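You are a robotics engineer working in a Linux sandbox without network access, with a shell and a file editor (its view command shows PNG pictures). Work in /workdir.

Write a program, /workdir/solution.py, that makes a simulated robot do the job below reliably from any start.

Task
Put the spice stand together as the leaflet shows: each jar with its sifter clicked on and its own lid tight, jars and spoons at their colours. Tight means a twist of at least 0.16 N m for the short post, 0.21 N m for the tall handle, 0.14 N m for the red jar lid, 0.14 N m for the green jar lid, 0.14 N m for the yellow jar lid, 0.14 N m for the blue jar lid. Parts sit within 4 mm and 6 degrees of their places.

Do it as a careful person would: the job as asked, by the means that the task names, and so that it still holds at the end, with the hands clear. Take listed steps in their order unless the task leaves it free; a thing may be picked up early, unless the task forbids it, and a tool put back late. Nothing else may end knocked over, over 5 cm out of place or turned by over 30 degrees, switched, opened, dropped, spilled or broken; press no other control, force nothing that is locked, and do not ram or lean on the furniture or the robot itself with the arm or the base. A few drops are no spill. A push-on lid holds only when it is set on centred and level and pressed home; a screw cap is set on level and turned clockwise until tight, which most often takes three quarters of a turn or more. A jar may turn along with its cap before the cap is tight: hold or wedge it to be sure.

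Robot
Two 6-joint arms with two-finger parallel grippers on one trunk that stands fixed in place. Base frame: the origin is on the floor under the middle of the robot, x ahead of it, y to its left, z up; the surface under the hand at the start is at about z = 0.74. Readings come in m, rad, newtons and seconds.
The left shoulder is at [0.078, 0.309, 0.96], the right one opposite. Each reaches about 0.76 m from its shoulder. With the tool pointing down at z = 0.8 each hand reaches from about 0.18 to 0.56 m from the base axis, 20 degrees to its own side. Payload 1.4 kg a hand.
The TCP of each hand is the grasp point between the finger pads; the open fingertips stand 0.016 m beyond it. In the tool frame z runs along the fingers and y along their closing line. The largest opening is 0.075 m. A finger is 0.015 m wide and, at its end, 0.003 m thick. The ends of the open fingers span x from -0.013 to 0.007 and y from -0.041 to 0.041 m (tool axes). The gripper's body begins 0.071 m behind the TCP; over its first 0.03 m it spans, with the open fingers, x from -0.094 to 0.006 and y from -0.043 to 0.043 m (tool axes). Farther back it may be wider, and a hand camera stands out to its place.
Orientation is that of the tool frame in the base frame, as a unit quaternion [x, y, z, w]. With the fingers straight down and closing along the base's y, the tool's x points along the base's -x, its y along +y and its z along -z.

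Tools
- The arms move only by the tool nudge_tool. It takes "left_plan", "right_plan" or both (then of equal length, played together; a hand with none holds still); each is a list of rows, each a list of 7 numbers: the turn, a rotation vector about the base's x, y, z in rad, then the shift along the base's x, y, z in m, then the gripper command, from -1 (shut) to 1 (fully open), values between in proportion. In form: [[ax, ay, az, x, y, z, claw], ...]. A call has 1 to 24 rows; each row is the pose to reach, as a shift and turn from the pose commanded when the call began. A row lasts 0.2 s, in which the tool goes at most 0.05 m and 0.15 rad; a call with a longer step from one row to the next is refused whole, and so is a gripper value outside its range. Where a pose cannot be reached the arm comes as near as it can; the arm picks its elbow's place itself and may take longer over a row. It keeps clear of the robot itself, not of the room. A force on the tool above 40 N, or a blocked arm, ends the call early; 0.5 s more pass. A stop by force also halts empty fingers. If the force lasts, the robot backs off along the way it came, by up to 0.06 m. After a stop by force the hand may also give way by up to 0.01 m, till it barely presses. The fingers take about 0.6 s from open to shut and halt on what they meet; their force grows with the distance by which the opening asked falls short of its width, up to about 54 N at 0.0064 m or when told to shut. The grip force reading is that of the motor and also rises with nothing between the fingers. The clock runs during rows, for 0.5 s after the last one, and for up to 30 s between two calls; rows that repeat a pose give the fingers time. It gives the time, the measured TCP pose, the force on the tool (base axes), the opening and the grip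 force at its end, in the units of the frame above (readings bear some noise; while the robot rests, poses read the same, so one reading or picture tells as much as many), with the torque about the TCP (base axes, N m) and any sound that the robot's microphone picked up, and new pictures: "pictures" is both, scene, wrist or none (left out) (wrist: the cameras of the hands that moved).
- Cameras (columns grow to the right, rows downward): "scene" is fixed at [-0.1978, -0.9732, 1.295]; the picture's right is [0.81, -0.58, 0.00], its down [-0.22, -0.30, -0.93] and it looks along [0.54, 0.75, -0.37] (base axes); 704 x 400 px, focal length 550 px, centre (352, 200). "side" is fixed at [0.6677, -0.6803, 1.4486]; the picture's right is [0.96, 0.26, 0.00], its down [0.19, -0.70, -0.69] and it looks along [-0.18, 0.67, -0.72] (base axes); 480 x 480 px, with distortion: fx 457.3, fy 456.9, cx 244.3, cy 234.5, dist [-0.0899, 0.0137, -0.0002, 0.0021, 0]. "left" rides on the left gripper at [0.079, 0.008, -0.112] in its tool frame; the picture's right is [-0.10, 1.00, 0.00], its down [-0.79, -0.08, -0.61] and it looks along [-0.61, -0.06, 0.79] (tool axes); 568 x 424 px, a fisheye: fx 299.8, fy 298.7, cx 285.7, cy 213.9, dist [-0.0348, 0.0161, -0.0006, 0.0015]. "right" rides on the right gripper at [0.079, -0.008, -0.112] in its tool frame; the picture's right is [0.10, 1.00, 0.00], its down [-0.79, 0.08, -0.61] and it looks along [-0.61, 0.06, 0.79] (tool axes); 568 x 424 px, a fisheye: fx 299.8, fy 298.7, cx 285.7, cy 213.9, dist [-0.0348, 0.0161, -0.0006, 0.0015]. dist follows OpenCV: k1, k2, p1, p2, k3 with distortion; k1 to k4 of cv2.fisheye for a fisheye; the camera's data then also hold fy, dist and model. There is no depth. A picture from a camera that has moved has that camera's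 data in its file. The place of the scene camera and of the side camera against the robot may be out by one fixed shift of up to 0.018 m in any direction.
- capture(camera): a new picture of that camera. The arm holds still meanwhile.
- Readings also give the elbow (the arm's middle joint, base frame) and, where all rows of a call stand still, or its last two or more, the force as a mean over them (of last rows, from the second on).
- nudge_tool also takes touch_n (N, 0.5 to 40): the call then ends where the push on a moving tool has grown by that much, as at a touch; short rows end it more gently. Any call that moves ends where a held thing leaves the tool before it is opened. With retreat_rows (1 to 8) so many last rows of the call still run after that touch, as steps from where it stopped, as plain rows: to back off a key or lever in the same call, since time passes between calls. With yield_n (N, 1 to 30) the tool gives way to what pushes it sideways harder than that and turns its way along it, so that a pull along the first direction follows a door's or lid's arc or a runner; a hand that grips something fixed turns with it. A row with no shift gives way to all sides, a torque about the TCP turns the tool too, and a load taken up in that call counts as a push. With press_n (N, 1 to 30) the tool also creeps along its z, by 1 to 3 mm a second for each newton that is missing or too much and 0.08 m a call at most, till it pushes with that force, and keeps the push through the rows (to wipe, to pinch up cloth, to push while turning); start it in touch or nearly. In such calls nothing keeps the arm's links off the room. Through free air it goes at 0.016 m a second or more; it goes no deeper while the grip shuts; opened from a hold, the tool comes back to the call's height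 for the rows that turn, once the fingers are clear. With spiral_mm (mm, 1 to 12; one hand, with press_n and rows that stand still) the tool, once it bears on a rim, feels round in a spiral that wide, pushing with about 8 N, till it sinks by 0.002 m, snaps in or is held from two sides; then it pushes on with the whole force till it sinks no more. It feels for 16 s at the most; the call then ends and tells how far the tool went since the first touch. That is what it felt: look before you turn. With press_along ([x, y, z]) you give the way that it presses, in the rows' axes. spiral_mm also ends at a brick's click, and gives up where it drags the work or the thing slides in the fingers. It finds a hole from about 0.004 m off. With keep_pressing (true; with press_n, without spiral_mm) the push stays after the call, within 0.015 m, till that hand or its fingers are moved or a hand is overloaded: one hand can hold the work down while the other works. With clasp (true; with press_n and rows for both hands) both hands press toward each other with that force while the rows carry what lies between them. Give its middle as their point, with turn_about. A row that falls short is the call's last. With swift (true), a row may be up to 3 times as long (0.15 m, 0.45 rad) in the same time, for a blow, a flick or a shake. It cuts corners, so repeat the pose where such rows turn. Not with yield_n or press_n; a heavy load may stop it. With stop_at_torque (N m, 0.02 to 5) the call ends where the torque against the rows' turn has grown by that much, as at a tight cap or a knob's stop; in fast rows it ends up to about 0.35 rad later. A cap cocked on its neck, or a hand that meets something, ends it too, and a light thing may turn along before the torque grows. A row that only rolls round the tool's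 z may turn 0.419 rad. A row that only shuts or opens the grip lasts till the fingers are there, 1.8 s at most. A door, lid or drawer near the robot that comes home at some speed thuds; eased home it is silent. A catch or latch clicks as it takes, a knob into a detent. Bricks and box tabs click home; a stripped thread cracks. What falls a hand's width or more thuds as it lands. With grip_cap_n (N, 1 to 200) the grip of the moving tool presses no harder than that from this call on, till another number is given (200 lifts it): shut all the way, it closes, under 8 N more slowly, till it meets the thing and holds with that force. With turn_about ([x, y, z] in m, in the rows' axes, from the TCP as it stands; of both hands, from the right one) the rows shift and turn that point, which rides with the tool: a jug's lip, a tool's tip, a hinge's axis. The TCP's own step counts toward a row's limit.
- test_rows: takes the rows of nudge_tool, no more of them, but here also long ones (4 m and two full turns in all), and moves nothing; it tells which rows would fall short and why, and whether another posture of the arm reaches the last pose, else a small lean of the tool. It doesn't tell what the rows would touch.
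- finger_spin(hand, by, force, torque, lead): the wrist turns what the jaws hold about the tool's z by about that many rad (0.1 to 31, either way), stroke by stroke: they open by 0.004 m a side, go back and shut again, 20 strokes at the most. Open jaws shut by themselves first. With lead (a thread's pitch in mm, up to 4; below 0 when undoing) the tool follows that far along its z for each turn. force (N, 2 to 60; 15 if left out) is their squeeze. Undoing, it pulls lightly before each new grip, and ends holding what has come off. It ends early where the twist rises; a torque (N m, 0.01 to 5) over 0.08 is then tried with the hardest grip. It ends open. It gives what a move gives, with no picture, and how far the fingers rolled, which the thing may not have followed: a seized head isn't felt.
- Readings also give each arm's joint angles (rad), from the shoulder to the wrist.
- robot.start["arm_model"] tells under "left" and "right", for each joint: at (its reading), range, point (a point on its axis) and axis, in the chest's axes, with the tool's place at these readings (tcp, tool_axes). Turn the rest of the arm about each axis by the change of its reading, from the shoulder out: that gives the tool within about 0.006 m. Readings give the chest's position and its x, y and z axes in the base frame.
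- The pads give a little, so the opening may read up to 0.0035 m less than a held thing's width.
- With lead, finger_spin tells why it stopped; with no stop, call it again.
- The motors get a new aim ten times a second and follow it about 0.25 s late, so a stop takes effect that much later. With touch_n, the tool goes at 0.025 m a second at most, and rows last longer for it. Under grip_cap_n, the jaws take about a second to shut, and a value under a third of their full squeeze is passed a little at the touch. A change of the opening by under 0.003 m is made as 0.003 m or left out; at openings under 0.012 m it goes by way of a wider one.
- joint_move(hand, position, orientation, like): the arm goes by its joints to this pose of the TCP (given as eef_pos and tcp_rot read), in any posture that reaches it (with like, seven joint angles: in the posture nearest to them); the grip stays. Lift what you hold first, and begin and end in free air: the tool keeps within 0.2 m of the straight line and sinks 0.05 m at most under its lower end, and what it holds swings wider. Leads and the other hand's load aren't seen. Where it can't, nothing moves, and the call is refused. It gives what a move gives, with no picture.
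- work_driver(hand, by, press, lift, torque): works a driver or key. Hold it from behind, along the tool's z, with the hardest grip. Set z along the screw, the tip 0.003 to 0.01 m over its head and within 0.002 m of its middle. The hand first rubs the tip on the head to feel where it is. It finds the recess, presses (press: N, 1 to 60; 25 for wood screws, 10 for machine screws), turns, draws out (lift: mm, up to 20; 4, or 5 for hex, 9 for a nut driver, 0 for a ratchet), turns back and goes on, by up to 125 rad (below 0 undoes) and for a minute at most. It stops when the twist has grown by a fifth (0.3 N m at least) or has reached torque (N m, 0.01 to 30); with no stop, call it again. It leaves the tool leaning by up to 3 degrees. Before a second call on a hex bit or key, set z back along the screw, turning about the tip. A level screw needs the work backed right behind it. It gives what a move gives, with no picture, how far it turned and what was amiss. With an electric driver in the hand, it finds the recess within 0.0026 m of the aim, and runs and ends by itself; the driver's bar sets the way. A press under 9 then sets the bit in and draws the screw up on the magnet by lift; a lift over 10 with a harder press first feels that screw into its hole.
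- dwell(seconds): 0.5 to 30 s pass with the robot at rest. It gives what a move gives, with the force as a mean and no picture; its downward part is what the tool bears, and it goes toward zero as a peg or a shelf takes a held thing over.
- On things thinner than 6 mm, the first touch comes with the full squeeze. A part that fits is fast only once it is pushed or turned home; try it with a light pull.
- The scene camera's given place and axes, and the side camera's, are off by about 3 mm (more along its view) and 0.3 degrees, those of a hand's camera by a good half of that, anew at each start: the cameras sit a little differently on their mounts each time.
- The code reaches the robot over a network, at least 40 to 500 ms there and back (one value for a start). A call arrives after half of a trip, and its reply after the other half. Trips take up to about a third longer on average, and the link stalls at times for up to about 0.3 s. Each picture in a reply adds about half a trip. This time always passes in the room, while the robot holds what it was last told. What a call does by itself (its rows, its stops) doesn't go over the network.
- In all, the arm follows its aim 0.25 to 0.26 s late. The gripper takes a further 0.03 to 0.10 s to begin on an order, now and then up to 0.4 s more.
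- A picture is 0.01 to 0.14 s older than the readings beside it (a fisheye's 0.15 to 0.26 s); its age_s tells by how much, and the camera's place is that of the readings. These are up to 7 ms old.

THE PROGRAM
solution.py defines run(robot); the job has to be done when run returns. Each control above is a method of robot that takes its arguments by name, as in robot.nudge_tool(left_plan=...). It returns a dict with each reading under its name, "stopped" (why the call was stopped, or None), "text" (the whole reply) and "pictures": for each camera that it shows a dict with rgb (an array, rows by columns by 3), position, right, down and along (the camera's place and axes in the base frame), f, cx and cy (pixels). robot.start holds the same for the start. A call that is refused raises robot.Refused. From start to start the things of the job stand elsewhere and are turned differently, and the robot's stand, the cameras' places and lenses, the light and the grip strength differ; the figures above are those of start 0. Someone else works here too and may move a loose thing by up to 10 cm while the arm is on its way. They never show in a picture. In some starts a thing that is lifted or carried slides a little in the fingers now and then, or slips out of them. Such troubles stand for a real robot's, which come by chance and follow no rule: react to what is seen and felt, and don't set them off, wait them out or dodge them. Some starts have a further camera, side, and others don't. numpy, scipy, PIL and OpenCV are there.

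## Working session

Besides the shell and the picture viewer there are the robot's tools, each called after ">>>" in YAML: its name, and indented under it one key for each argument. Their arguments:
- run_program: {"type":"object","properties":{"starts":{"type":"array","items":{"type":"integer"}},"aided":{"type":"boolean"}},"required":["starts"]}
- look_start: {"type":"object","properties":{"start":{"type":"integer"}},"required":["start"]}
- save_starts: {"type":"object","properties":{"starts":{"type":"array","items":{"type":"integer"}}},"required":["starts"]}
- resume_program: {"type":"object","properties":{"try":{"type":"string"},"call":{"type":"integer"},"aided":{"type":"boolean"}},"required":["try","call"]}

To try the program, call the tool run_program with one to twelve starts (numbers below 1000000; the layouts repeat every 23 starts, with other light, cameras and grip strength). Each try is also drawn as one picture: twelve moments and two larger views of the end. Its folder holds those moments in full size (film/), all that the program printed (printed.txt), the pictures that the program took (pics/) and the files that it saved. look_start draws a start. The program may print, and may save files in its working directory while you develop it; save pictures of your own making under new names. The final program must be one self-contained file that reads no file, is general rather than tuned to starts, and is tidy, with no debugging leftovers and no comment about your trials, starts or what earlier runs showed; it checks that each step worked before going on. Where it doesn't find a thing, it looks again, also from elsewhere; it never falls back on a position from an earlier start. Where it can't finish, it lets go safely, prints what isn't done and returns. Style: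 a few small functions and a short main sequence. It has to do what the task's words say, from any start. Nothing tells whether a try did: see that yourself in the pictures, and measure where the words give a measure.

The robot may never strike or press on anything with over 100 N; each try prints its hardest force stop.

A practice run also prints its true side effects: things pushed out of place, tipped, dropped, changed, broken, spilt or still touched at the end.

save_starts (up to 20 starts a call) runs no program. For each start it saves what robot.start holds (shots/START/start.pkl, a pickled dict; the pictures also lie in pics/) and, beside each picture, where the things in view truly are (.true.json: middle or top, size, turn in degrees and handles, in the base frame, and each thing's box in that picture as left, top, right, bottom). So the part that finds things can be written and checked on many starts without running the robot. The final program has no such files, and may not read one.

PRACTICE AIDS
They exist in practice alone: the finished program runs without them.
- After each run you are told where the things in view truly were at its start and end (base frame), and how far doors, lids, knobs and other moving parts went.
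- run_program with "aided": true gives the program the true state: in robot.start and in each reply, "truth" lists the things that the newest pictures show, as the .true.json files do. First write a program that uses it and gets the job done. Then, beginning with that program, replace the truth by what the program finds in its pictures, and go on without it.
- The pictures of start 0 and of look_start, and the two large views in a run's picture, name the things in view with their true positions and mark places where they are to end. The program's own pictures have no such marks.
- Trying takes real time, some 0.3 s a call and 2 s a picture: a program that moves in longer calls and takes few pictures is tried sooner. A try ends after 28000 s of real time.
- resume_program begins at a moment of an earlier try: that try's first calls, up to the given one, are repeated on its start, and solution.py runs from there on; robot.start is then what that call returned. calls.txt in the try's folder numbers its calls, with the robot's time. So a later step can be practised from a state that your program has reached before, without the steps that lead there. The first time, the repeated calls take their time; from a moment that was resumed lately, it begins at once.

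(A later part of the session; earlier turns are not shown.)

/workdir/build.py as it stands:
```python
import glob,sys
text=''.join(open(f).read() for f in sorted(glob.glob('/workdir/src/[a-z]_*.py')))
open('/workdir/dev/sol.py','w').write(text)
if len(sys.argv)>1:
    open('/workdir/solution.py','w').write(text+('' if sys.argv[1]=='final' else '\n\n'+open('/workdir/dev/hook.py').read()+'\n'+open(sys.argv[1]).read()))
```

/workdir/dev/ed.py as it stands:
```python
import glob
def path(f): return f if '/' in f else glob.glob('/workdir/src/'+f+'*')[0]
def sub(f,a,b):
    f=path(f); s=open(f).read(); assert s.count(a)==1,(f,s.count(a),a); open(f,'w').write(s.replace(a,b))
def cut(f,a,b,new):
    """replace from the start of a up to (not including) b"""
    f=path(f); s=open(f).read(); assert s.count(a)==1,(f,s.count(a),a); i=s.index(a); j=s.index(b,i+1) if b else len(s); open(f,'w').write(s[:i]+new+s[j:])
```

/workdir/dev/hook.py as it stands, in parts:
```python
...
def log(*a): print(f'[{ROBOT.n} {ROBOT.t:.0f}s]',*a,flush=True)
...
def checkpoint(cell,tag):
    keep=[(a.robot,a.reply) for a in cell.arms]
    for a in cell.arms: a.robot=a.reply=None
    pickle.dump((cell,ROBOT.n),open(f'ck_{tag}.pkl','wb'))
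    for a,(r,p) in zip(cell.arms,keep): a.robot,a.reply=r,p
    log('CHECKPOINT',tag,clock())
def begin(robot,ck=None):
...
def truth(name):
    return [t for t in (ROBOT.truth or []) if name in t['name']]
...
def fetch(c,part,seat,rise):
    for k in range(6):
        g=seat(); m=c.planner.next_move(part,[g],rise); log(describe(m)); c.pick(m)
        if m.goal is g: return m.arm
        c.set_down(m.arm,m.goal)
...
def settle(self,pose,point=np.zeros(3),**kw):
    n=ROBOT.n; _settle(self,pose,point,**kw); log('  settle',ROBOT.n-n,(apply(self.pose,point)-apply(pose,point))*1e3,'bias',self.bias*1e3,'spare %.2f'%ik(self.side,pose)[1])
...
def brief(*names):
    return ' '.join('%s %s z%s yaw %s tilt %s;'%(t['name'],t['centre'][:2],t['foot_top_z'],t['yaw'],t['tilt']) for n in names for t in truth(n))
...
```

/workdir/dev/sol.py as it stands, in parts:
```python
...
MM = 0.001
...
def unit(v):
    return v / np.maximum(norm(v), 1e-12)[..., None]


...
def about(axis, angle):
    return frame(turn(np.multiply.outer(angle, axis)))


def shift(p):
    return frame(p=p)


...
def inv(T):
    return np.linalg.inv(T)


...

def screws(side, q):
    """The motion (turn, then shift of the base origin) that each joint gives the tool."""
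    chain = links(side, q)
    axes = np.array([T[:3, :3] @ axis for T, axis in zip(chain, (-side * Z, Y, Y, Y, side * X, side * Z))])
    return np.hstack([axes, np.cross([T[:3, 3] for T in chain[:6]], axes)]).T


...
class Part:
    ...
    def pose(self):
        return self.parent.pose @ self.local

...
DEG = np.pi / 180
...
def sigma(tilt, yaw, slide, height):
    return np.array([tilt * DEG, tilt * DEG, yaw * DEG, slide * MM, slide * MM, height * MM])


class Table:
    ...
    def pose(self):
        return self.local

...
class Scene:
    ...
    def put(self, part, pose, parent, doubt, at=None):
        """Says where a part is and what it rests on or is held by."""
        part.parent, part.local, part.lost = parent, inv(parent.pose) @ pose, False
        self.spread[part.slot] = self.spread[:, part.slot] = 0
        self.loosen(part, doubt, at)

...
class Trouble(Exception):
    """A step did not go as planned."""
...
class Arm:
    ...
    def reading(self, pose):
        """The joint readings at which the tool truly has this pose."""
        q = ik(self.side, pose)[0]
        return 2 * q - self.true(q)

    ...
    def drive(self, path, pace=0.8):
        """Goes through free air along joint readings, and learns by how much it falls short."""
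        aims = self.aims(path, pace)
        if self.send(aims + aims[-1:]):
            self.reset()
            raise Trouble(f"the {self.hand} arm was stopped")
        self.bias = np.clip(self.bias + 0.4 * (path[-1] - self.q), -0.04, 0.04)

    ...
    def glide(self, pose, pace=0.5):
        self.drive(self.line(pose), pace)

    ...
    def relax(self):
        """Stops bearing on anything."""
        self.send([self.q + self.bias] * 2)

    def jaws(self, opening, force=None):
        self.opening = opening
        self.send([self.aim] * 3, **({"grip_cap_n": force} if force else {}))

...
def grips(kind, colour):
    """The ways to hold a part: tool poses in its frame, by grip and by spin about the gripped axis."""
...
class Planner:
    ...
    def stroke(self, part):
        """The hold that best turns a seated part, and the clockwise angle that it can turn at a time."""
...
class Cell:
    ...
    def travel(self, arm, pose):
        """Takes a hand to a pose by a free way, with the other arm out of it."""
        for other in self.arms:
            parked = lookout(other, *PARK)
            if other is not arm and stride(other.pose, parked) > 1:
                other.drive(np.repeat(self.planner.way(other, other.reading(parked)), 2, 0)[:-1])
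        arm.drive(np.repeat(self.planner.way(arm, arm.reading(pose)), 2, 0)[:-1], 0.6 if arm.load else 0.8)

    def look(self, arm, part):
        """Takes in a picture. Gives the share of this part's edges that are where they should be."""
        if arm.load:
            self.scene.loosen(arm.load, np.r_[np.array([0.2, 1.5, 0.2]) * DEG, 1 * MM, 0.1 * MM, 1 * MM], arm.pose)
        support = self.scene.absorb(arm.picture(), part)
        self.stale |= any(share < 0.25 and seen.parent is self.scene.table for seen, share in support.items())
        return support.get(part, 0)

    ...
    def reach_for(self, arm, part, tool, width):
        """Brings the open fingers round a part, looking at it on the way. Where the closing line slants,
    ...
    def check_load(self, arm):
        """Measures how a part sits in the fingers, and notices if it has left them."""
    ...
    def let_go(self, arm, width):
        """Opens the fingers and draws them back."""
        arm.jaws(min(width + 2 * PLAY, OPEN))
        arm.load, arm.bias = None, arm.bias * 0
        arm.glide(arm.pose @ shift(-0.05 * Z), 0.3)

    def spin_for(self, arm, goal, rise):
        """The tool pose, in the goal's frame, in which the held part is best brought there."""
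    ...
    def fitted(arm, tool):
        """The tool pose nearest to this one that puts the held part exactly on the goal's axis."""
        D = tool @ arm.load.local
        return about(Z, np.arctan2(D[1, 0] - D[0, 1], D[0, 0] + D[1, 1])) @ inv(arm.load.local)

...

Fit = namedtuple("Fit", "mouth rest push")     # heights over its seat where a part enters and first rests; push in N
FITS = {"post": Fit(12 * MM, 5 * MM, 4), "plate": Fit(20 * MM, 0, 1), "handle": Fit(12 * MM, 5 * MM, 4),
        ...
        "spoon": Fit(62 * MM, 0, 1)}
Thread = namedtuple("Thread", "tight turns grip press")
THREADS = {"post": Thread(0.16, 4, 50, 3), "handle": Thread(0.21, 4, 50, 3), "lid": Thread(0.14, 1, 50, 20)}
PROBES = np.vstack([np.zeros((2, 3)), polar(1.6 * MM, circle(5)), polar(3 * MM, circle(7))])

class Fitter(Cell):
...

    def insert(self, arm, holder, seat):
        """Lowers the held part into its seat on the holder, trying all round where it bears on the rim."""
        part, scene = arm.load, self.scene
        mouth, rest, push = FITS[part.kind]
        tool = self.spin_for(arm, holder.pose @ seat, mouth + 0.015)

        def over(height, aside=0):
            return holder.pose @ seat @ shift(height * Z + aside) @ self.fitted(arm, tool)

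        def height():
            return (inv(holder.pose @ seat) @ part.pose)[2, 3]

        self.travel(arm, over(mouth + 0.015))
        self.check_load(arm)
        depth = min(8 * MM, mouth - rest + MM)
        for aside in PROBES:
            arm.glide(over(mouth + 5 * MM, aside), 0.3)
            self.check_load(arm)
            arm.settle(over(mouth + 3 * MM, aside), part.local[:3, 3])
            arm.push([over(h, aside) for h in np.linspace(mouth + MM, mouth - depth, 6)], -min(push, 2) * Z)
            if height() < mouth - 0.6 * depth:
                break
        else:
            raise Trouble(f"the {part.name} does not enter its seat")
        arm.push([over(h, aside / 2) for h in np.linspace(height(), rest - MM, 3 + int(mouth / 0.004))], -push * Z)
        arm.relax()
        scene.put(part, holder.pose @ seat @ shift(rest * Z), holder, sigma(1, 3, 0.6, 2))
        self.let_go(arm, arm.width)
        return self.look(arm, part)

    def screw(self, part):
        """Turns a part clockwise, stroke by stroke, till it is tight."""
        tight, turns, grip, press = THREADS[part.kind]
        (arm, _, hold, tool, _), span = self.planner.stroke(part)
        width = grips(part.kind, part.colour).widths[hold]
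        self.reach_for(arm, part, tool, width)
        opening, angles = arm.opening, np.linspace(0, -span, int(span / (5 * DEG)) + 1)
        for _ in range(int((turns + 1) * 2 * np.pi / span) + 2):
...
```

>>> resume_program:
  try: "023_start22"
  call: 110
  aided: true

```text
start 22: the program ran to its end; ended at 321 s after 29 calls; force stops 0; side effects: sc lid1 is still touched; picture: runs/025_start22/film.png
truly, at the start (base frame, m): spice stand base middle [0.375, -0.095, 0.754], turned -93.0 degrees; holder plate middle [0.507, 0.104, 0.763], turned -90.0 degrees; paprika spice jar middle [0.212, -0.213, 0.785], turned -95.0 degrees; red measuring spoon middle [0.217, 0.148, 0.746], turned 176.0 degrees; sage spice jar middle [0.311, -0.237, 0.785], turned 127.0 degrees; green measuring spoon middle [0.274, 0.172, 0.746], turned 176.0 degrees; mustard spice jar middle [0.427, -0.233, 0.785], turned -91.0 degrees; yellow measuring spoon middle [0.338, 0.17, 0.745], turned 180.0 degrees; allspice spice jar middle [0.627, -0.26, 0.785], turned 142.0 degrees; blue measuring spoon middle [0.381, 0.137, 0.745], turned 177.0 degrees; short post middle [0.236, 0.044, 0.753], turned -91.0 degrees; tall handle middle [0.551, -0.352, 0.753], turned -21.0 degrees; white sifter middle [0.236, -0.101, 0.744], turned -105.0 degrees; red jar lid middle [0.511, -0.224, 0.75], turned 113.0 degrees; white sifter middle [0.297, 0.07, 0.744], turned 21.0 degrees; green jar lid middle [0.408, -0.321, 0.75], turned 84.0 degrees
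truly, at the end (base frame, m): spice stand base middle [0.375, -0.095, 0.754], turned -93.0 degrees; holder plate middle [0.507, 0.104, 0.763], turned -90.0 degrees; paprika spice jar middle [0.212, -0.213, 0.785], turned -95.0 degrees; red measuring spoon middle [0.217, 0.148, 0.746], turned 176.0 degrees; sage spice jar middle [0.372, -0.148, 0.802], turned -130.0 degrees; green measuring spoon middle [0.274, 0.172, 0.746], turned 176.0 degrees; mustard spice jar middle [0.427, -0.233, 0.785], turned -91.0 degrees; yellow measuring spoon middle [0.338, 0.17, 0.745], turned 180.0 degrees; allspice spice jar middle [0.627, -0.26, 0.785], turned 142.0 degrees; blue measuring spoon middle [0.381, 0.137, 0.745], turned 177.0 degrees; short post middle [0.236, 0.044, 0.753], turned -91.0 degrees; tall handle middle [0.551, -0.352, 0.753], turned -21.0 degrees; white sifter middle [0.236, -0.101, 0.744], turned -105.0 degrees; red jar lid middle [0.511, -0.224, 0.75], turned 113.0 degrees; white sifter middle [0.297, 0.07, 0.744], turned 21.0 degrees; green jar lid middle [0.371, -0.151, 0.848], turned 158.0 degrees
-0.1 -0.  -0.1] 0.0deg low:
[115 250s]   settle 1 [-0.3 -0.3  0.1] bias [-0.6 -0.2 -2.5 -0.7 -1.7  0.8] spare 0.63
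[118 255s]   look green lid 1.00 moved [ 0.3  0.  -0.3] 0.5deg low:
[128 286s]   look green lid 0.63 moved [ 1.2 -1.5 -1.7] 1.1deg low:
[130 288s]   look green lid 0.80 moved [0.9 0.3 0.5] 0.6deg low:
[131 290s]   settle 1 [-0.2  0.2  0.4] bias [ 0.7  1.2 -7.2  2.8 -1.5 -1. ] spare 0.32
[131 290s] CHECKPOINT over real 66 cpu 2 pics 16 moves 47
[132 292s]   push [-0. -0. -2.] off [-2.1  0.2 -3.5] rot [-0.1  0.6  0.2] F [-0.5, 0.3, 2.1] M [-0.07, 0.04, 0.0]
[133 293s]   look green lid 0.87 moved [ 0.5 -0.6  0.1] 0.6deg low:
[133 293s] at [-1.7 -0.5 88.6] tilt 1.1 green jar lid [0.374, -0.145] z[0.843, 0.867] yaw -142.0 tilt 2; sage spice jar [0.374, -0.145] z[0.756, 0.847] yaw -128.0 tilt 0;
[134 311s]   robot:  the right tool went since the first touch: [0.0, -0.0043, 0.0001]
[134 311s] , 1.22]
right_eef_pos: [0.3707, -0.1408, 0.8613]
right_tcp_rot: [0.917, -0.397, 0.019, -0.027]
right_force: [1.5, 2.6, 11.5]
right_mean force: [-1.93, 0.18, 10.68]
right_moment: [-0.11, 0.22, 0.01]
right_finger_gap: 0.0448
right_grasp_force: 29.8
right_joint angles: [0.6, 0.3, 0.0, 1.97, 0.806, 1.574, -1.724]
right_elbow: [0.1412, -0.2449, 1.2119]
right joints allow a turn about the tool's z of: [4.014, -0.175]
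the right tool went since the first touch: [0.0, -0.0043, 0.0001]
chest position: [-0.0002, 0.0001, 0.9601]
chest axes: [[1.0, 0.0, 0.0002], [0.0, 1.0, -0.0001], [-0.0002, 0.0001, 1.0]]
[135 312s]   look green lid 0.97 moved [ 1.  -0.5  1.4] 0.7deg low: green jar 0.35
[135 312s] at [-0.7 -4.1 81.5] tilt 2.1 green jar lid [0.374, -0.149] z[0.837, 0.86] yaw -142.0 tilt 3; sage spice jar [0.373, -0.147] z[0.755, 0.849] yaw -127.0 tilt 3;
[136 315s]   push [-0. -0. -8.] off [-1.7  0.1 -2.4] rot [0.4 0.2 1. ] F [-3.4, -0.8, 16.9] M [-0.22, 0.12, 0.02]
[137 316s]   look green lid 0.97 moved [ 0.1 -0.5  1.8] 0.2deg low: green jar 0.26
[137 316s] at [-2.2 -4.4 81. ] tilt 2.4 green jar lid [0.373, -0.149] z[0.836, 0.86] yaw -171.0 tilt 3; sage spice jar [0.372, -0.147] z[0.755, 0.849] yaw -128.0 tilt 2;
[138 319s]   push [-0. -0. -8.] off [-2.8 -0.7 -2.2] rot [ 1.7 -0.1  0.7] F [-3.3, 0.3, 17.0] M [-0.23, 0.16, 0.03]
[139 320s]   look green lid 1.00 moved [ 0.2 -0.3  2.2] 0.4deg low: green jar 0.34
[139 320s] at [-3.2 -5.9 82. ] tilt 3.4 green jar lid [0.371, -0.151] z[0.836, 0.86] yaw 158.0 tilt 4; sage spice jar [0.372, -0.148] z[0.755, 0.85] yaw -130.0 tilt 4;
```

```bash
cd /workdir; python3 -c "
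import cv2,numpy as np
a=[cv2.resize(cv2.imread(f'runs/025_start22/under{k}.png'),None,fx=1.6,fy=1.6,interpolation=cv2.INTER_CUBIC) for k in (50,25)]
im=np.hstack(a); cv2.imwrite('pics/a.png',(255*(im/255.)**.6).astype(np.uint8))"
```

```text
(no output)
```

View /workdir/pics/a.png

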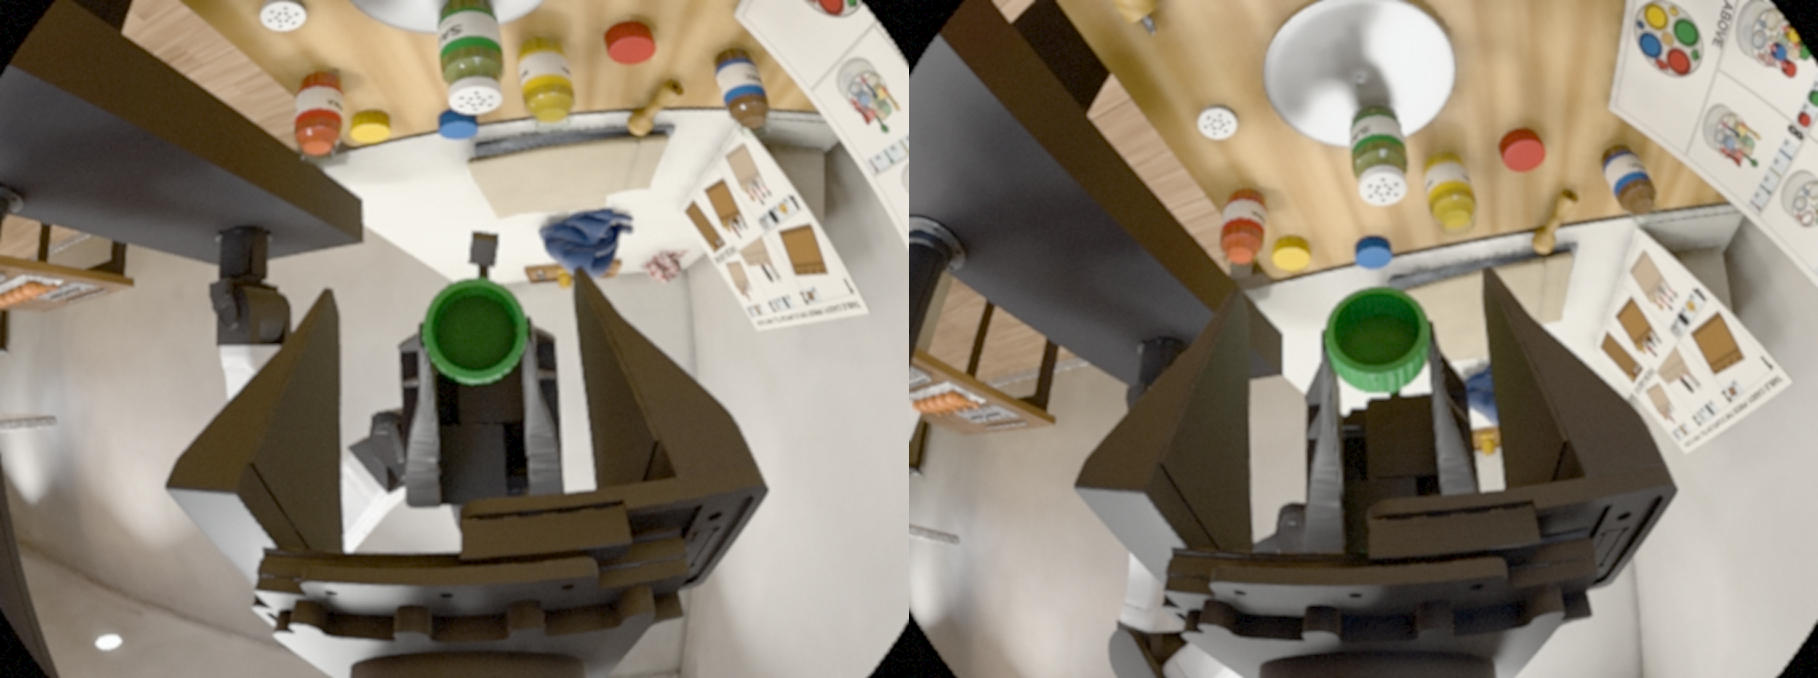

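```bash
cd /workdir
python3 - <<'EOF'
import sys; sys.path.insert(0,'dev')
from ed import *
cut('h_','Fit = namedtuple','Thread = ','''Fit = namedtuple("Fit", "mouth rest push lean")     # heights over its seat where a part enters and first rests
FITS = {"post": Fit(12 * MM, 5 * MM, 4, 0), "plate": Fit(20 * MM, 0, 1, 0), "handle": Fit(12 * MM, 5 * MM, 4, 0),
        "jar": Fit(48 * MM, 0, 2, 5 * DEG), "sifter": Fit(6 * MM, 1.5 * MM, 3, -5 * DEG),
        "lid": Fit(16.5 * MM, 3 * MM, 4, -7 * DEG), "spoon": Fit(62 * MM, 0, 1, 0)}
''')
cut('h_','    def insert','    def screw','''    def insert(self, arm, holder, seat):
        """Lowers the held part into its seat on the holder. A wide part comes in leaning, so that its low
        edge hooks the rim and guides it; where a part bears on the rim, it is tried all round."""
        part, scene = arm.load, self.scene
        mouth, rest, push, lean = FITS[part.kind]
        tool = self.spin_for(arm, holder.pose @ seat, mouth + 0.015)
        ahead = unit(tool[:3, 0] * [1, 1, 0])
        slide = ahead * abs(lean) * 26 * MM

        def over(height, aside=0, leaning=0):
            tilt = about(np.cross(Z, ahead), lean * leaning)
            return holder.pose @ seat @ shift(height * Z + aside) @ tilt @ self.fitted(arm, tool)

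        def height():
            return (inv(holder.pose @ seat) @ part.pose)[2, 3]

        self.travel(arm, over(mouth + 0.015))
        self.check_load(arm)
        depth = min(6 * MM, mouth - rest + MM)
        for aside in PROBES:
            arm.glide(over(mouth + 6 * MM, aside - slide, 1), 0.3)
            self.check_load(arm)
            arm.settle(over(mouth + 4 * MM, aside - slide, 1), part.local[:3, 3])
            arm.push([over(mouth + share * depth, aside - slide * np.clip(1 + 2 * share, -1, 1), 1)
                      for share in np.linspace(0.4, -1, 8)], -min(push, 2) * Z)
            if height() < mouth - 0.6 * depth:
                break
        else:
            raise Trouble(f"the {part.name} does not enter its seat")
        heights = np.linspace(height(), rest - MM, 4 + int(mouth / 0.004))
        arm.push([over(h, aside / 2, max(0.7 - 0.25 * k, 0)) for k, h in enumerate(heights)], -push * Z)
        arm.relax()
        scene.put(part, holder.pose @ seat @ shift(rest * Z), holder, sigma(1, 3, 0.6, 2))
        self.let_go(arm, arm.width)
        return self.look(arm, part)

''')
EOF
cat > solution.py <<'EOF'
import sys; sys.path.insert(0,'/workdir/dev')
from hook import *
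import hook
def run(robot):
    c=begin(robot,'023_start22/ck_clicked'); sc=c.scene
    jar=sc.jars[0]; sc.sifters[0].done=True; lid=sc.lids[0]; seat=shift(.0775*Z)
    arm=fetch(c,lid,lambda:jar.pose@seat,.035)
    log(c.insert(arm,jar,seat),lid.local[:3,3]*1e3,brief('green jar lid','sage'))
    checkpoint(c,'lid')
    (arm,_,hold,tool,_),span=c.planner.stroke(lid); width=grips('lid','green').widths[hold]
    log('span',np.degrees(span),tool[:3,3]*1e3,np.degrees(np.arccos(-tool[2,2])))
    c.reach_for(arm,lid,tool,width); opening=arm.opening
    angles=np.linspace(0,-span,int(span/(5*DEG))+1)
    for press in (4,4,4,12,20):
        path=lid.pose@about(Z,angles)@tool
        arm.settle(path[0],within=1.3*MM); arm.jaws(0,50)
        for seg in np.array_split(path,3):
            st=arm.push(seg,-press*Z,stop_at_torque=.25)
            c.look(arm,lid); log(lid.local[:3,3]*1e3,brief('green jar lid','sage'))
            if st: break
        arm.relax(); arm.jaws(opening); arm.drive([arm.reading(T) for T in path[::-2]])
EOF
python3 build.py
```

```text
(no output)
```

>>> resume_program:
  try: "023_start22"
  call: 110
  aided: true

```text
start 22: the program ran to its end; ended at 570 s after 151 calls; force stops 0; side effects: none; picture: runs/026_start22/film.png
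truly, at the start (base frame, m): spice stand base middle [0.375, -0.095, 0.754], turned -93.0 degrees; holder plate middle [0.507, 0.104, 0.763], turned -90.0 degrees; paprika spice jar middle [0.212, -0.213, 0.785], turned -95.0 degrees; red measuring spoon middle [0.217, 0.148, 0.746], turned 176.0 degrees; sage spice jar middle [0.311, -0.237, 0.785], turned 127.0 degrees; green measuring spoon middle [0.274, 0.172, 0.746], turned 176.0 degrees; mustard spice jar middle [0.427, -0.233, 0.785], turned -91.0 degrees; yellow measuring spoon middle [0.338, 0.17, 0.745], turned 180.0 degrees; allspice spice jar middle [0.627, -0.26, 0.785], turned 142.0 degrees; blue measuring spoon middle [0.381, 0.137, 0.745], turned 177.0 degrees; short post middle [0.236, 0.044, 0.753], turned -91.0 degrees; tall handle middle [0.551, -0.352, 0.753], turned -21.0 degrees; white sifter middle [0.236, -0.101, 0.744], turned -105.0 degrees; red jar lid middle [0.511, -0.224, 0.75], turned 113.0 degrees; white sifter middle [0.297, 0.07, 0.744], turned 21.0 degrees; green jar lid middle [0.408, -0.321, 0.75], turned 84.0 degrees
truly, at the end (base frame, m): spice stand base middle [0.375, -0.095, 0.754], turned -93.0 degrees; holder plate middle [0.507, 0.104, 0.763], turned -90.0 degrees; paprika spice jar middle [0.212, -0.213, 0.785], turned -95.0 degrees; red measuring spoon middle [0.217, 0.148, 0.746], turned 176.0 degrees; sage spice jar middle [0.432, -0.189, 0.763], turned 102.0 degrees; green measuring spoon middle [0.274, 0.172, 0.746], turned 176.0 degrees; mustard spice jar middle [0.427, -0.239, 0.785], turned -92.0 degrees; yellow measuring spoon middle [0.338, 0.17, 0.745], turned 180.0 degrees; allspice spice jar middle [0.627, -0.26, 0.785], turned 142.0 degrees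; blue measuring spoon middle [0.381, 0.137, 0.745], turned 177.0 degrees; short post middle [0.236, 0.044, 0.753], turned -91.0 degrees; tall handle middle [0.551, -0.352, 0.753], turned -21.0 degrees; white sifter middle [0.236, -0.101, 0.744], turned -105.0 degrees; red jar lid middle [0.511, -0.224, 0.75], turned 113.0 degrees; white sifter middle [0.297, 0.07, 0.744], turned 21.0 degrees; green jar lid middle [0.475, -0.179, 0.763], turned 102.0 degrees
z[0.733, 0.793] yaw 102.0 tilt 90; sage spice jar [0.432, -0.189] z[0.731, 0.795] yaw 102.0 tilt 90;
[238 500s]   settle 1 [-0.2 -0.3  0.7] bias [ 1.7 -1.6 -2.  -1.7 -0.8 -3.2] spare 0.33
[240 507s]   push [ -0.  -0. -12.] off [ -7.3   6.4 -22.7] rot [1.2 2.7 0.5] F [-3.4, -2.0, 0.6] M [0.11, 0.03, 0.05]
[241 508s]   look green lid 0.00 moved [0. 0. 0.] 0.0deg low: green jar 0.02 yellow jar 0.33
[241 508s] [-0.3  0.2 81.2] green jar lid [0.475, -0.179] z[0.733, 0.793] yaw 102.0 tilt 90; sage spice jar [0.432, -0.189] z[0.731, 0.795] yaw 102.0 tilt 90;
[242 512s]   push [ -0.  -0. -12.] off [ -4.1  -4.1 -23.9] rot [-1.2  1.8  0.2] F [3.6, 2.3, -1.1] M [0.04, 0.08, -0.01]
[243 514s]   look green lid 0.07 moved [0.  0.  0.1] 0.0deg low: sifter 0.36 green jar 0.05 yellow jar 0.29
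[243 514s] [-0.3  0.2 81.2] green jar lid [0.475, -0.179] z[0.733, 0.793] yaw 102.0 tilt 90; sage spice jar [0.432, -0.189] z[0.731, 0.795] yaw 102.0 tilt 90;
[244 518s]   push [ -0.  -0. -12.] off [-17.4 -12.4 -24.5] rot [-3.9  4.4  0.8] F [1.5, 0.6, -0.3] M [0.02, 0.05, 0.01]
[245 519s]   look green lid 0.03 moved [-0.  0. -0.] 0.0deg low: green jar 0.03
[245 519s] [-0.3  0.2 81.2] green jar lid [0.475, -0.179] z[0.733, 0.793] yaw 102.0 tilt 90; sage spice jar [0.432, -0.189] z[0.731, 0.795] yaw 102.0 tilt 90;
[250 534s]   settle 1 [-0.1  0.8 -0.5] bias [ 1.5 -2.8 -1.5 -0.6 -1.  -0.6] spare 0.33
[252 543s]   push [ -0.  -0. -20.] off [-13.    7.4 -36.7] rot [1.7 4.5 0.3] F [-4.0, -2.3, 1.0] M [0.08, 0.01, 0.03]
[253 544s]   look green lid 0.00 moved [0. 0. 0.] 0.0deg low: green jar 0.02 yellow jar 0.30
[253 544s] [-0.3  0.2 81.2] green jar lid [0.475, -0.179] z[0.733, 0.793] yaw 102.0 tilt 90; sage spice jar [0.432, -0.189] z[0.731, 0.795] yaw 102.0 tilt 90;
[254 549s]   push [ -0.  -0. -20.] off [ -6.8  -7.7 -38.9] rot [-2.6  2.6  0.5] F [4.3, 2.8, -1.4] M [0.05, 0.05, 0.06]
[255 550s]   look green lid 0.05 moved [0.  0.  0.1] 0.0deg low: green jar 0.08 yellow jar 0.25
[255 550s] [-0.3  0.2 81.2] green jar lid [0.475, -0.179] z[0.733, 0.793] yaw 102.0 tilt 90; sage spice jar [0.432, -0.189] z[0.731, 0.795] yaw 102.0 tilt 90;
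[256 555s]   push [ -0.  -0. -20.] off [-28.  -22.2 -38.9] rot [-6.7  6.5  1. ] F [3.8, 0.9, -1.0] M [0.05, -0.03, 0.03]
[257 556s]   look green lid 0.15 moved [-0.   0.1 -0. ] 0.0deg low: green jar 0.02
[257 556s] [-0.3  0.2 81.2] green jar lid [0.475, -0.179] z[0.733, 0.793] yaw 102.0 tilt 90; sage spice jar [0.432, -0.189] z[0.731, 0.795] yaw 102.0 tilt 90;
```

```bash
cd /workdir; grep -v "look\|settle" runs/026_start22/printed.txt | cut -c1-210 | head -30
```

```text
[110 240s] r green lid h12 tilt-0 pitch0 incl0 -> up [0.36, -0.15]
[126 272s]   push [-0. -0. -2.] off [ 3.3 -1.9  5.6] rot [ 0.  -0.6 -0.2] F [-0.2, -1.2, 7.4] M [-0.11, 0.07, 0.03]
[132 281s]   push [-0. -0. -2.] off [ 4.1 -2.7  5.2] rot [ 0.3 -1.  -0.2] F [0.9, -1.0, 6.9] M [-0.12, 0.02, 0.01]
[140 292s]   push [-0. -0. -2.] off [-1.4 -1.9  4.5] rot [0.2 0.6 0.2] F [2.6, -2.4, 7.6] M [-0.09, 0.17, 0.04]
[148 304s]   push [-0. -0. -2.] off [ 0.8 -2.7  4.4] rot [-0.  -0.  -0.1] F [1.3, -1.9, 6.9] M [-0.09, 0.12, 0.08]
[156 316s]   push [-0. -0. -2.] off [ 3.3 -3.4  4. ] rot [ 0.1 -0.6 -0.2] F [0.3, -1.4, 6.4] M [-0.04, 0.05, 0.01]
[162 325s]   push [-0. -0. -2.] off [5.3 0.4 5.2] rot [ 0.3 -1.4  0.1] F [-0.2, -0.6, 5.8] M [-0.08, 0.02, 0.01]
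[168 334s]   push [-0. -0. -2.] off [ 0.5 -3.7  3.7] rot [ 0.1  0.2 -0.2] F [0.3, -2.4, 7.1] M [-0.09, 0.12, 0.05]
[173 341s]   push [-0. -0. -2.] off [-1.7 -3.1  4. ] rot [0.4 0.8 0.1] F [1.2, -3.0, 8.4] M [-0.07, 0.2, 0.11]
[182 354s]   push [-0. -0. -2.] off [ 0.8 -2.6  3.1] rot [-0.1 -0.   0. ] F [1.3, -0.2, 5.7] M [-0.09, 0.08, 0.02]
[189 364s]   push [-0. -0. -2.] off [ 0.8 -4.9 -0.6] rot [-0.3  0.1 -0.5] F [1.3, -1.4, 3.7] M [0.01, 0.08, 0.03]
[190 367s]   push [-0. -0. -4.] off [ 0.2 -1.2  2.7] rot [ 0.3  0.3 -0.2] F [2.3, -0.8, 9.2] M [-0.18, 0.1, 0.04]
[194 373s] 0.9743589743589743 [-0.3  0.2 81. ] green jar lid [0.374, -0.144] z[0.837, 0.858] yaw 7.0 tilt 0; sage spice jar [0.374, -0.144] z[0.756, 0.847] yaw -127.0 tilt 0;
[194 373s] CHECKPOINT lid real 183 cpu 5 pics 31 moves 146
[194 373s] span 210.00000000000003 [ 0. -0. 20.] 0.0
[204 401s]   push [-0. -0. -4.] off [ 5.2  4.9 -1.4] rot [ 0.8 -1.3  0.9] F [-4.1, -2.2, 2.0] M [-0.05, -0.03, 0.08]
[205 402s] [-0.3  0.2 81.1] green jar lid [0.382, -0.14] z[0.837, 0.859] yaw -62.0 tilt 2; sage spice jar [0.383, -0.139] z[0.756, 0.848] yaw -176.0 tilt 2;
[206 407s]   push [-0. -0. -4.] off [ 9.1 -1.2 -0.7] rot [-0.3 -2.2  0.3] F [3.4, 1.6, 3.0] M [-0.07, -0.04, 0.05]
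[207 408s] [-0.3  0.2 81.1] green jar lid [0.385, -0.147] z[0.836, 0.86] yaw -133.0 tilt 3; sage spice jar [0.387, -0.147] z[0.755, 0.849] yaw 155.0 tilt 3;
[208 413s]   push [-0. -0. -4.] off [ 5.7 -3.6 -1.9] rot [-1.2 -1.3  0.2] F [5.4, 1.0, 2.3] M [-0.09, 0.07, 0.05]
[209 414s] [-0.3  0.2 81.2] green jar lid [0.383, -0.151] z[0.836, 0.859] yaw 157.0 tilt 3; sage spice jar [0.385, -0.151] z[0.755, 0.85] yaw 134.0 tilt 3;
[216 437s]   push [-0. -0. -4.] off [ 8.8 -3.   0.3] rot [-1.4 -1.9  1.1] F [-1.3, -2.9, 2.0] M [-0.1, -0.02, 0.08]
[217 438s] [-0.3  0.2 81.2] green jar lid [0.38, -0.164] z[0.835, 0.86] yaw 89.0 tilt 5; sage spice jar [0.383, -0.166] z[0.755, 0.851] yaw 86.0 tilt 5;
[218 443s]   push [-0. -0. -4.] off [  4.1 -18.    1. ] rot [-4.3 -1.   1. ] F [3.2, -1.6, 6.1] M [-0.22, 0.05, 0.1]
[219 444s] [-0.3  0.2 81.1] green jar lid [0.366, -0.166] z[0.834, 0.861] yaw 19.0 tilt 6; sage spice jar [0.367, -0.171] z[0.755, 0.852] yaw 26.0 tilt 6;
[220 449s]   push [-0. -0. -4.] off [-17.4 -20.9   1.3] rot [-5.   3.5  0.9] F [4.0, -2.0, 8.8] M [-0.22, 0.32, 0.1]
[221 450s] [-0.3  0.2 81.1] green jar lid [0.353, -0.155] z[0.834, 0.862] yaw -51.0 tilt 8; sage spice jar [0.349, -0.159] z[0.755, 0.852] yaw -41.0 tilt 8;
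[228 472s]   push [-0. -0. -4.] off [-1.9  2.7 -7. ] rot [0.5 0.5 0.7] F [-4.6, -2.3, -0.3] M [0.01, -0.02, 0.04]
[229 474s] [-0.3  0.2 81.2] green jar lid [0.475, -0.179] z[0.733, 0.793] yaw 102.0 tilt 90; sage spice jar [0.432, -0.189] z[0.731, 0.795] yaw 102.0 tilt 90;
[230 478s]   push [-0. -0. -4.] off [-1.4 -0.1 -8.9] rot [-0.1  1.   0.4] F [6.9, 3.5, -1.3] M [0.05, 0.05, 0.06]
```

```bash
cd /workdir; sed -n 5,34p runs/026_start22/printed.txt | cut -c1-130; python3 - <<'EOF'
import cv2,glob,numpy as np
fs=sorted(glob.glob('/workdir/runs/026_start22/v/*.jpg'))[3:11]
ims=[cv2.resize(cv2.imread(f)[130:400,300:560],None,fx=1.7,fy=1.7,interpolation=cv2.INTER_CUBIC) for f in fs]
cv2.imwrite('/workdir/pics/a.jpg',np.vstack([np.hstack(ims[:4]),np.hstack(ims[4:])]))
EOF
```

```text
[118 255s]   look green lid 1.00 moved [ 0.3 -0.2 -0.3] 0.9deg low:
[121 263s]   look green lid 0.79 moved [0.6 1.3 1. ] 0.3deg low:
[123 266s]   look green lid 0.71 moved [0.  0.1 0.2] 0.9deg low:
[125 269s]   settle 2 [-0.1  0.3  0. ] bias [-0.3 -2.7 -4.6  2.1 -1.2  0.8] spare 0.48
[126 272s]   push [-0. -0. -2.] off [ 3.3 -1.9  5.6] rot [ 0.  -0.6 -0.2] F [-0.2, -1.2, 7.4] M [-0.11, 0.07, 0.03]
[128 274s]   look green lid 0.82 moved [ 0.   0.2 -0.2] 1.0deg low:
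[131 278s]   settle 3 [0.4 0.  0. ] bias [-2.3 -4.4  0.8 -1.7 -1.5 -0.4] spare 0.49
[132 281s]   push [-0. -0. -2.] off [ 4.1 -2.7  5.2] rot [ 0.3 -1.  -0.2] F [0.9, -1.0, 6.9] M [-0.12, 0.02, 0.01]
[134 283s]   look green lid 0.82 moved [ 0.3 -0.  -0.1] 0.3deg low:
[139 290s]   settle 5 [-0.4 -0.2  0.2] bias [ 0.1 -1.7 -0.5 -2.9  0.7  0.7] spare 0.49
[140 292s]   push [-0. -0. -2.] off [-1.4 -1.9  4.5] rot [0.2 0.6 0.2] F [2.6, -2.4, 7.6] M [-0.09, 0.17, 0.04]
[142 295s]   look green lid 0.94 moved [0.3 0.3 0.3] 0.1deg low:
[147 301s]   settle 5 [-0.2  0.1 -0. ] bias [-0.2 -2.7 -3.1  1.1  2.   0.6] spare 0.49
[148 304s]   push [-0. -0. -2.] off [ 0.8 -2.7  4.4] rot [-0.  -0.  -0.1] F [1.3, -1.9, 6.9] M [-0.09, 0.12, 0.08]
[150 306s]   look green lid 0.91 moved [ 0.2 -0.5 -0. ] 0.3deg low:
[155 313s]   settle 5 [-0.5 -0.6 -0. ] bias [-1.6 -3.9 -0.9 -0.6 -2.  -1.1] spare 0.49
[156 316s]   push [-0. -0. -2.] off [ 3.3 -3.4  4. ] rot [ 0.1 -0.6 -0.2] F [0.3, -1.4, 6.4] M [-0.04, 0.05, 0.01]
[158 318s]   look green lid 0.82 moved [-0.   0.  -0.3] 0.2deg low:
[161 322s]   settle 3 [ 0.4 -0.4  0.6] bias [-0.6 -5.7 -0.4 -2.  -0.9 -0. ] spare 0.50
[162 325s]   push [-0. -0. -2.] off [5.3 0.4 5.2] rot [ 0.3 -1.4  0.1] F [-0.2, -0.6, 5.8] M [-0.08, 0.02, 0.01]
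[164 327s]   look green lid 0.89 moved [-0.3 -0.4 -0.3] 1.1deg low:
[167 331s]   settle 3 [-0.  -0.1 -0.8] bias [-1.6 -2.3 -2.4 -1.4 -3.3 -2.7] spare 0.51
[168 334s]   push [-0. -0. -2.] off [ 0.5 -3.7  3.7] rot [ 0.1  0.2 -0.2] F [0.3, -2.4, 7.1] M [-0.09, 0.12, 0.05]
[170 336s]   look green lid 0.83 moved [ 0.3  0.4 -0. ] 0.4deg low:
[172 339s]   settle 2 [-0.4 -0.6 -0.6] bias [ 0.1 -2.2 -3.  -0.4 -2.4 -0.5] spare 0.51
[173 341s]   push [-0. -0. -2.] off [-1.7 -3.1  4. ] rot [0.4 0.8 0.1] F [1.2, -3.0, 8.4] M [-0.07, 0.2, 0.11]
[175 344s]   look green lid 0.92 moved [-0.  -0.1  0.1] 0.2deg low:
[181 351s]   settle 6 [0.4 0.2 0. ] bias [ 0.9 -3.  -0.6 -0.8  1.8 -1.5] spare 0.50
[182 354s]   push [-0. -0. -2.] off [ 0.8 -2.6  3.1] rot [-0.1 -0.   0. ] F [1.3, -0.2, 5.7] M [-0.09, 0.08, 0.02]
[184 356s]   look green lid 0.92 moved [ 0.3 -0.5  0.1] 0.4deg low:
```

View /workdir/pics/a.jpg

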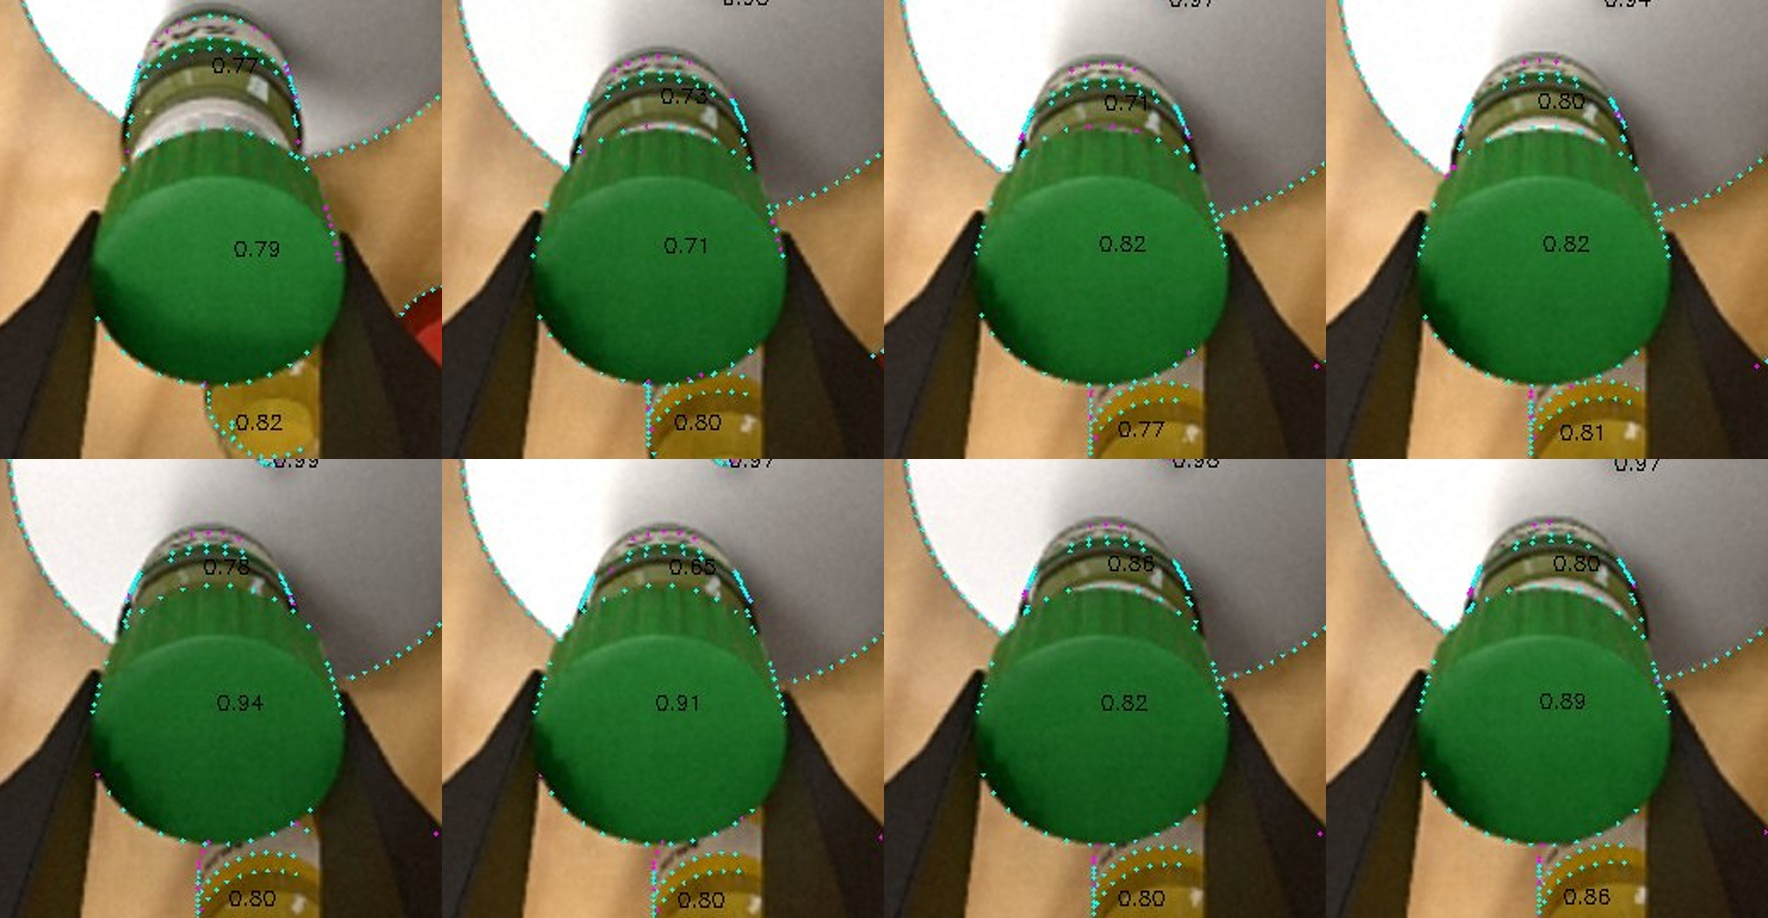

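```bash
cd /workdir; python3 - <<'EOF'
import sys; sys.path.insert(0,'dev')
from ed import *
sub('h_','''            arm.push([over(mouth + share * depth, aside - slide * np.clip(1 + 2 * share, -1, 1), 1)
                      for share in np.linspace(0.4, -1, 8)], -min(push, 2) * Z)
''','''            arm.push([over(mouth + down * depth, aside + along * slide, leaning) for down, along, leaning in ENTRY],
                     -min(push, 2) * Z)
''')
sub('h_','''        heights = np.linspace(height(), rest - MM, 4 + int(mouth / 0.004))
        arm.push([over(h, aside / 2, max(0.7 - 0.25 * k, 0)) for k, h in enumerate(heights)], -push * Z)
''','''        arm.push([over(h, aside / 2) for h in np.linspace(height(), rest - MM, 3 + int(mouth / 0.004))], -push * Z)
''')
sub('h_','PROBES =','''ENTRY = np.transpose([[0.4, 0.15, -0.1, -0.3, -0.45, -0.55, -0.6, -0.7, -0.8, -0.9, -1, -1],      # down
                      [-1, -1, -0.6, 0, 0.6, 0.8, 0.8, 0.8, 0.7, 0.6, 0.4, 0],                    # along
                      [1, 1, 1, 1, 1, 0.8, 0.6, 0.45, 0.3, 0.15, 0, 0]])                          # leaning
PROBES =''')
sub('h_','-7 * DEG','-6 * DEG')
EOF
cat > solution.py <<'EOF'
import sys; sys.path.insert(0,'/workdir/dev')
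from hook import *
import hook
def run(robot):
    c=begin(robot,'023_start22/ck_clicked'); sc=c.scene
    jar=sc.jars[0]; sc.sifters[0].done=True; lid=sc.lids[0]; seat=shift(.0775*Z); c.planner.whim=1
    for k in range(4):
        arm=fetch(c,lid,lambda:jar.pose@seat,.035)
        log(c.insert(arm,jar,seat),lid.local[:3,3]*1e3,brief('green jar lid','sage'))
    checkpoint(c,'lid'); c.planner.whim=0
    (arm,_,hold,tool,_),span=c.planner.stroke(lid); width=grips('lid','green').widths[hold]
    log('span',np.degrees(span),tool[:3,3]*1e3,np.degrees(np.arccos(-tool[2,2])))
    c.reach_for(arm,lid,tool,width); opening=arm.opening
    angles=np.linspace(0,-span,int(span/(5*DEG))+1)
    for press in (18,18,18):
        path=lid.pose@about(Z,angles)@tool
        arm.settle(path[0],within=1.3*MM); arm.jaws(0,50)
        for seg in np.array_split(path,4):
            st=arm.push(seg,-press*Z,stop_at_torque=.3)
            c.look(arm,lid); log(lid.local[:3,3]*1e3,brief('green jar lid','sage'))
            if st or truth('sage')[0]['tilt']>4: break
        arm.relax(); arm.jaws(opening); arm.drive([arm.reading(T) for T in path[::-2]]); c.look(arm,lid)
        if truth('sage')[0]['tilt']>4: break
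EOF
python3 build.py
```

```text
(no output)
```

>>> resume_program:
  try: "023_start22"
  call: 110
  aided: true

```text
start 22: the program crashed; ended at 352 s after 57 calls; force stops 0; side effects: none; picture: runs/027_start22/film.png
truly, at the start (base frame, m): spice stand base middle [0.375, -0.095, 0.754], turned -93.0 degrees; holder plate middle [0.507, 0.104, 0.763], turned -90.0 degrees; paprika spice jar middle [0.212, -0.213, 0.785], turned -95.0 degrees; red measuring spoon middle [0.217, 0.148, 0.746], turned 176.0 degrees; sage spice jar middle [0.311, -0.237, 0.785], turned 127.0 degrees; green measuring spoon middle [0.274, 0.172, 0.746], turned 176.0 degrees; mustard spice jar middle [0.427, -0.233, 0.785], turned -91.0 degrees; yellow measuring spoon middle [0.338, 0.17, 0.745], turned 180.0 degrees; allspice spice jar middle [0.627, -0.26, 0.785], turned 142.0 degrees; blue measuring spoon middle [0.381, 0.137, 0.745], turned 177.0 degrees; short post middle [0.236, 0.044, 0.753], turned -91.0 degrees; tall handle middle [0.551, -0.352, 0.753], turned -21.0 degrees; white sifter middle [0.236, -0.101, 0.744], turned -105.0 degrees; red jar lid middle [0.511, -0.224, 0.75], turned 113.0 degrees; white sifter middle [0.297, 0.07, 0.744], turned 21.0 degrees; green jar lid middle [0.408, -0.321, 0.75], turned 84.0 degrees
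truly, at the end (base frame, m): spice stand base middle [0.375, -0.095, 0.754], turned -93.0 degrees; holder plate middle [0.507, 0.104, 0.763], turned -90.0 degrees; paprika spice jar middle [0.212, -0.213, 0.785], turned -95.0 degrees; red measuring spoon middle [0.217, 0.148, 0.746], turned 176.0 degrees; sage spice jar middle [0.367, -0.129, 0.801], turned -112.0 degrees; green measuring spoon middle [0.274, 0.172, 0.746], turned 176.0 degrees; mustard spice jar middle [0.427, -0.233, 0.785], turned -91.0 degrees; yellow measuring spoon middle [0.338, 0.17, 0.745], turned 180.0 degrees; allspice spice jar middle [0.627, -0.26, 0.785], turned 142.0 degrees; blue measuring spoon middle [0.381, 0.137, 0.745], turned 177.0 degrees; short post middle [0.236, 0.044, 0.753], turned -91.0 degrees; tall handle middle [0.551, -0.352, 0.753], turned -21.0 degrees; white sifter middle [0.236, -0.101, 0.744], turned -105.0 degrees; red jar lid middle [0.511, -0.224, 0.75], turned 113.0 degrees; white sifter middle [0.297, 0.07, 0.744], turned 21.0 degrees; green jar lid middle [0.367, -0.129, 0.848], turned 50.0 degrees
1] M [0.0, 0.1, 0.01]
[135 288s]   look green lid 0.90 moved [-1.6 -1.5  0.5] 0.4deg low: green jar 0.41
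[135 288s] 0.9047619047619048 [-1.6 -1.5 81. ] green jar lid [0.371, -0.146] z[0.837, 0.858] yaw 36.0 tilt 0; sage spice jar [0.371, -0.146] z[0.756, 0.847] yaw -127.0 tilt 0;
[135 288s] l green lid h12 tilt-40 pitch40 incl1 -> up [0.36, -0.15]
[138 298s]   look green lid 1.00 moved [-0.2  0.2 -0. ] 0.2deg low:
[140 301s]   look green lid 0.98 moved [-0.1  0.1  0. ] 0.1deg low:
[146 309s]   settle 6 [ 1.4 -0.7  2.6] bias [ 2.2 -1.9  2.  -7.7 -0.1  0.3] spare 0.38
[149 314s]   look green lid 0.96 moved [-2.6  0.2 -0.5] 0.5deg low: sifter 0.06 green jar 0.11
[151 318s]   look green lid 1.00 moved [-0.7  0.5 -0. ] 0.1deg low: sifter 0.05 green jar 0.12
[153 321s]   look green lid 1.00 moved [-0.5  1.6 -3. ] 0.6deg low: sifter 0.00 green jar 0.21
[156 325s]   settle 3 [0.5 0.1 0.4] bias [ 1.7 -7.5 -7.  -8.  -1.9  2.4] spare 0.35
[157 329s]   push [-0. -0. -2.] off [-6.2  8.  -7.1] rot [2.6 1.3 0.3] F [1.0, 0.5, 3.3] M [0.22, 0.03, -0.02]
[158 332s]   push [-0. -0. -4.] off [-6.2  7.7  0.6] rot [2.1 1.4 0.2] F [0.7, -0.6, 6.0] M [0.24, 0.12, 0.01]
[162 338s]   look green lid 0.12 moved [ 0.1 -0.1 -0. ] 0.0deg low: green jar 0.20
[162 338s] 0.11904761904761904 [ 0.   0.  80.5] green jar lid [0.367, -0.129] z[0.837, 0.858] yaw 50.0 tilt 0; sage spice jar [0.367, -0.129] z[0.756, 0.847] yaw -112.0 tilt 0;
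[162 338s] r green lid h12 tilt-0 pitch1 incl0 -> up [0.36, -0.15]
[165 349s]   look green lid 0.29 moved [-0. -0. -0.] 0.0deg low: green jar 0.02
[167 352s]   look green lid 0.20 moved [-0. -0.  0.] 0.0deg low: green jar 0.11
Traceback (most recent call last):
  File "solution.py", line 8, in run
    arm=fetch(c,lid,lambda:jar.pose@seat,.035)
  File "/workdir/dev/hook.py", line 67, in fetch
    g=seat(); m=c.planner.next_move(part,[g],rise); log(describe(m)); c.pick(m)
                                                                      ~~~~~~^^^
  File "/workdir/dev/sol.py", line 1302, in pick
    self.reach_for(arm, part, move.tool, width)
    ~~~~~~~~~~~~~~^^^^^^^^^^^^^^^^^^^^^^^^^^^^^
  File "/workdir/dev/sol.py", line 1284, in reach_for
    raise Trouble(f"the {part.name} is not where it was")
sol.Trouble: the green lid is not where it was
```

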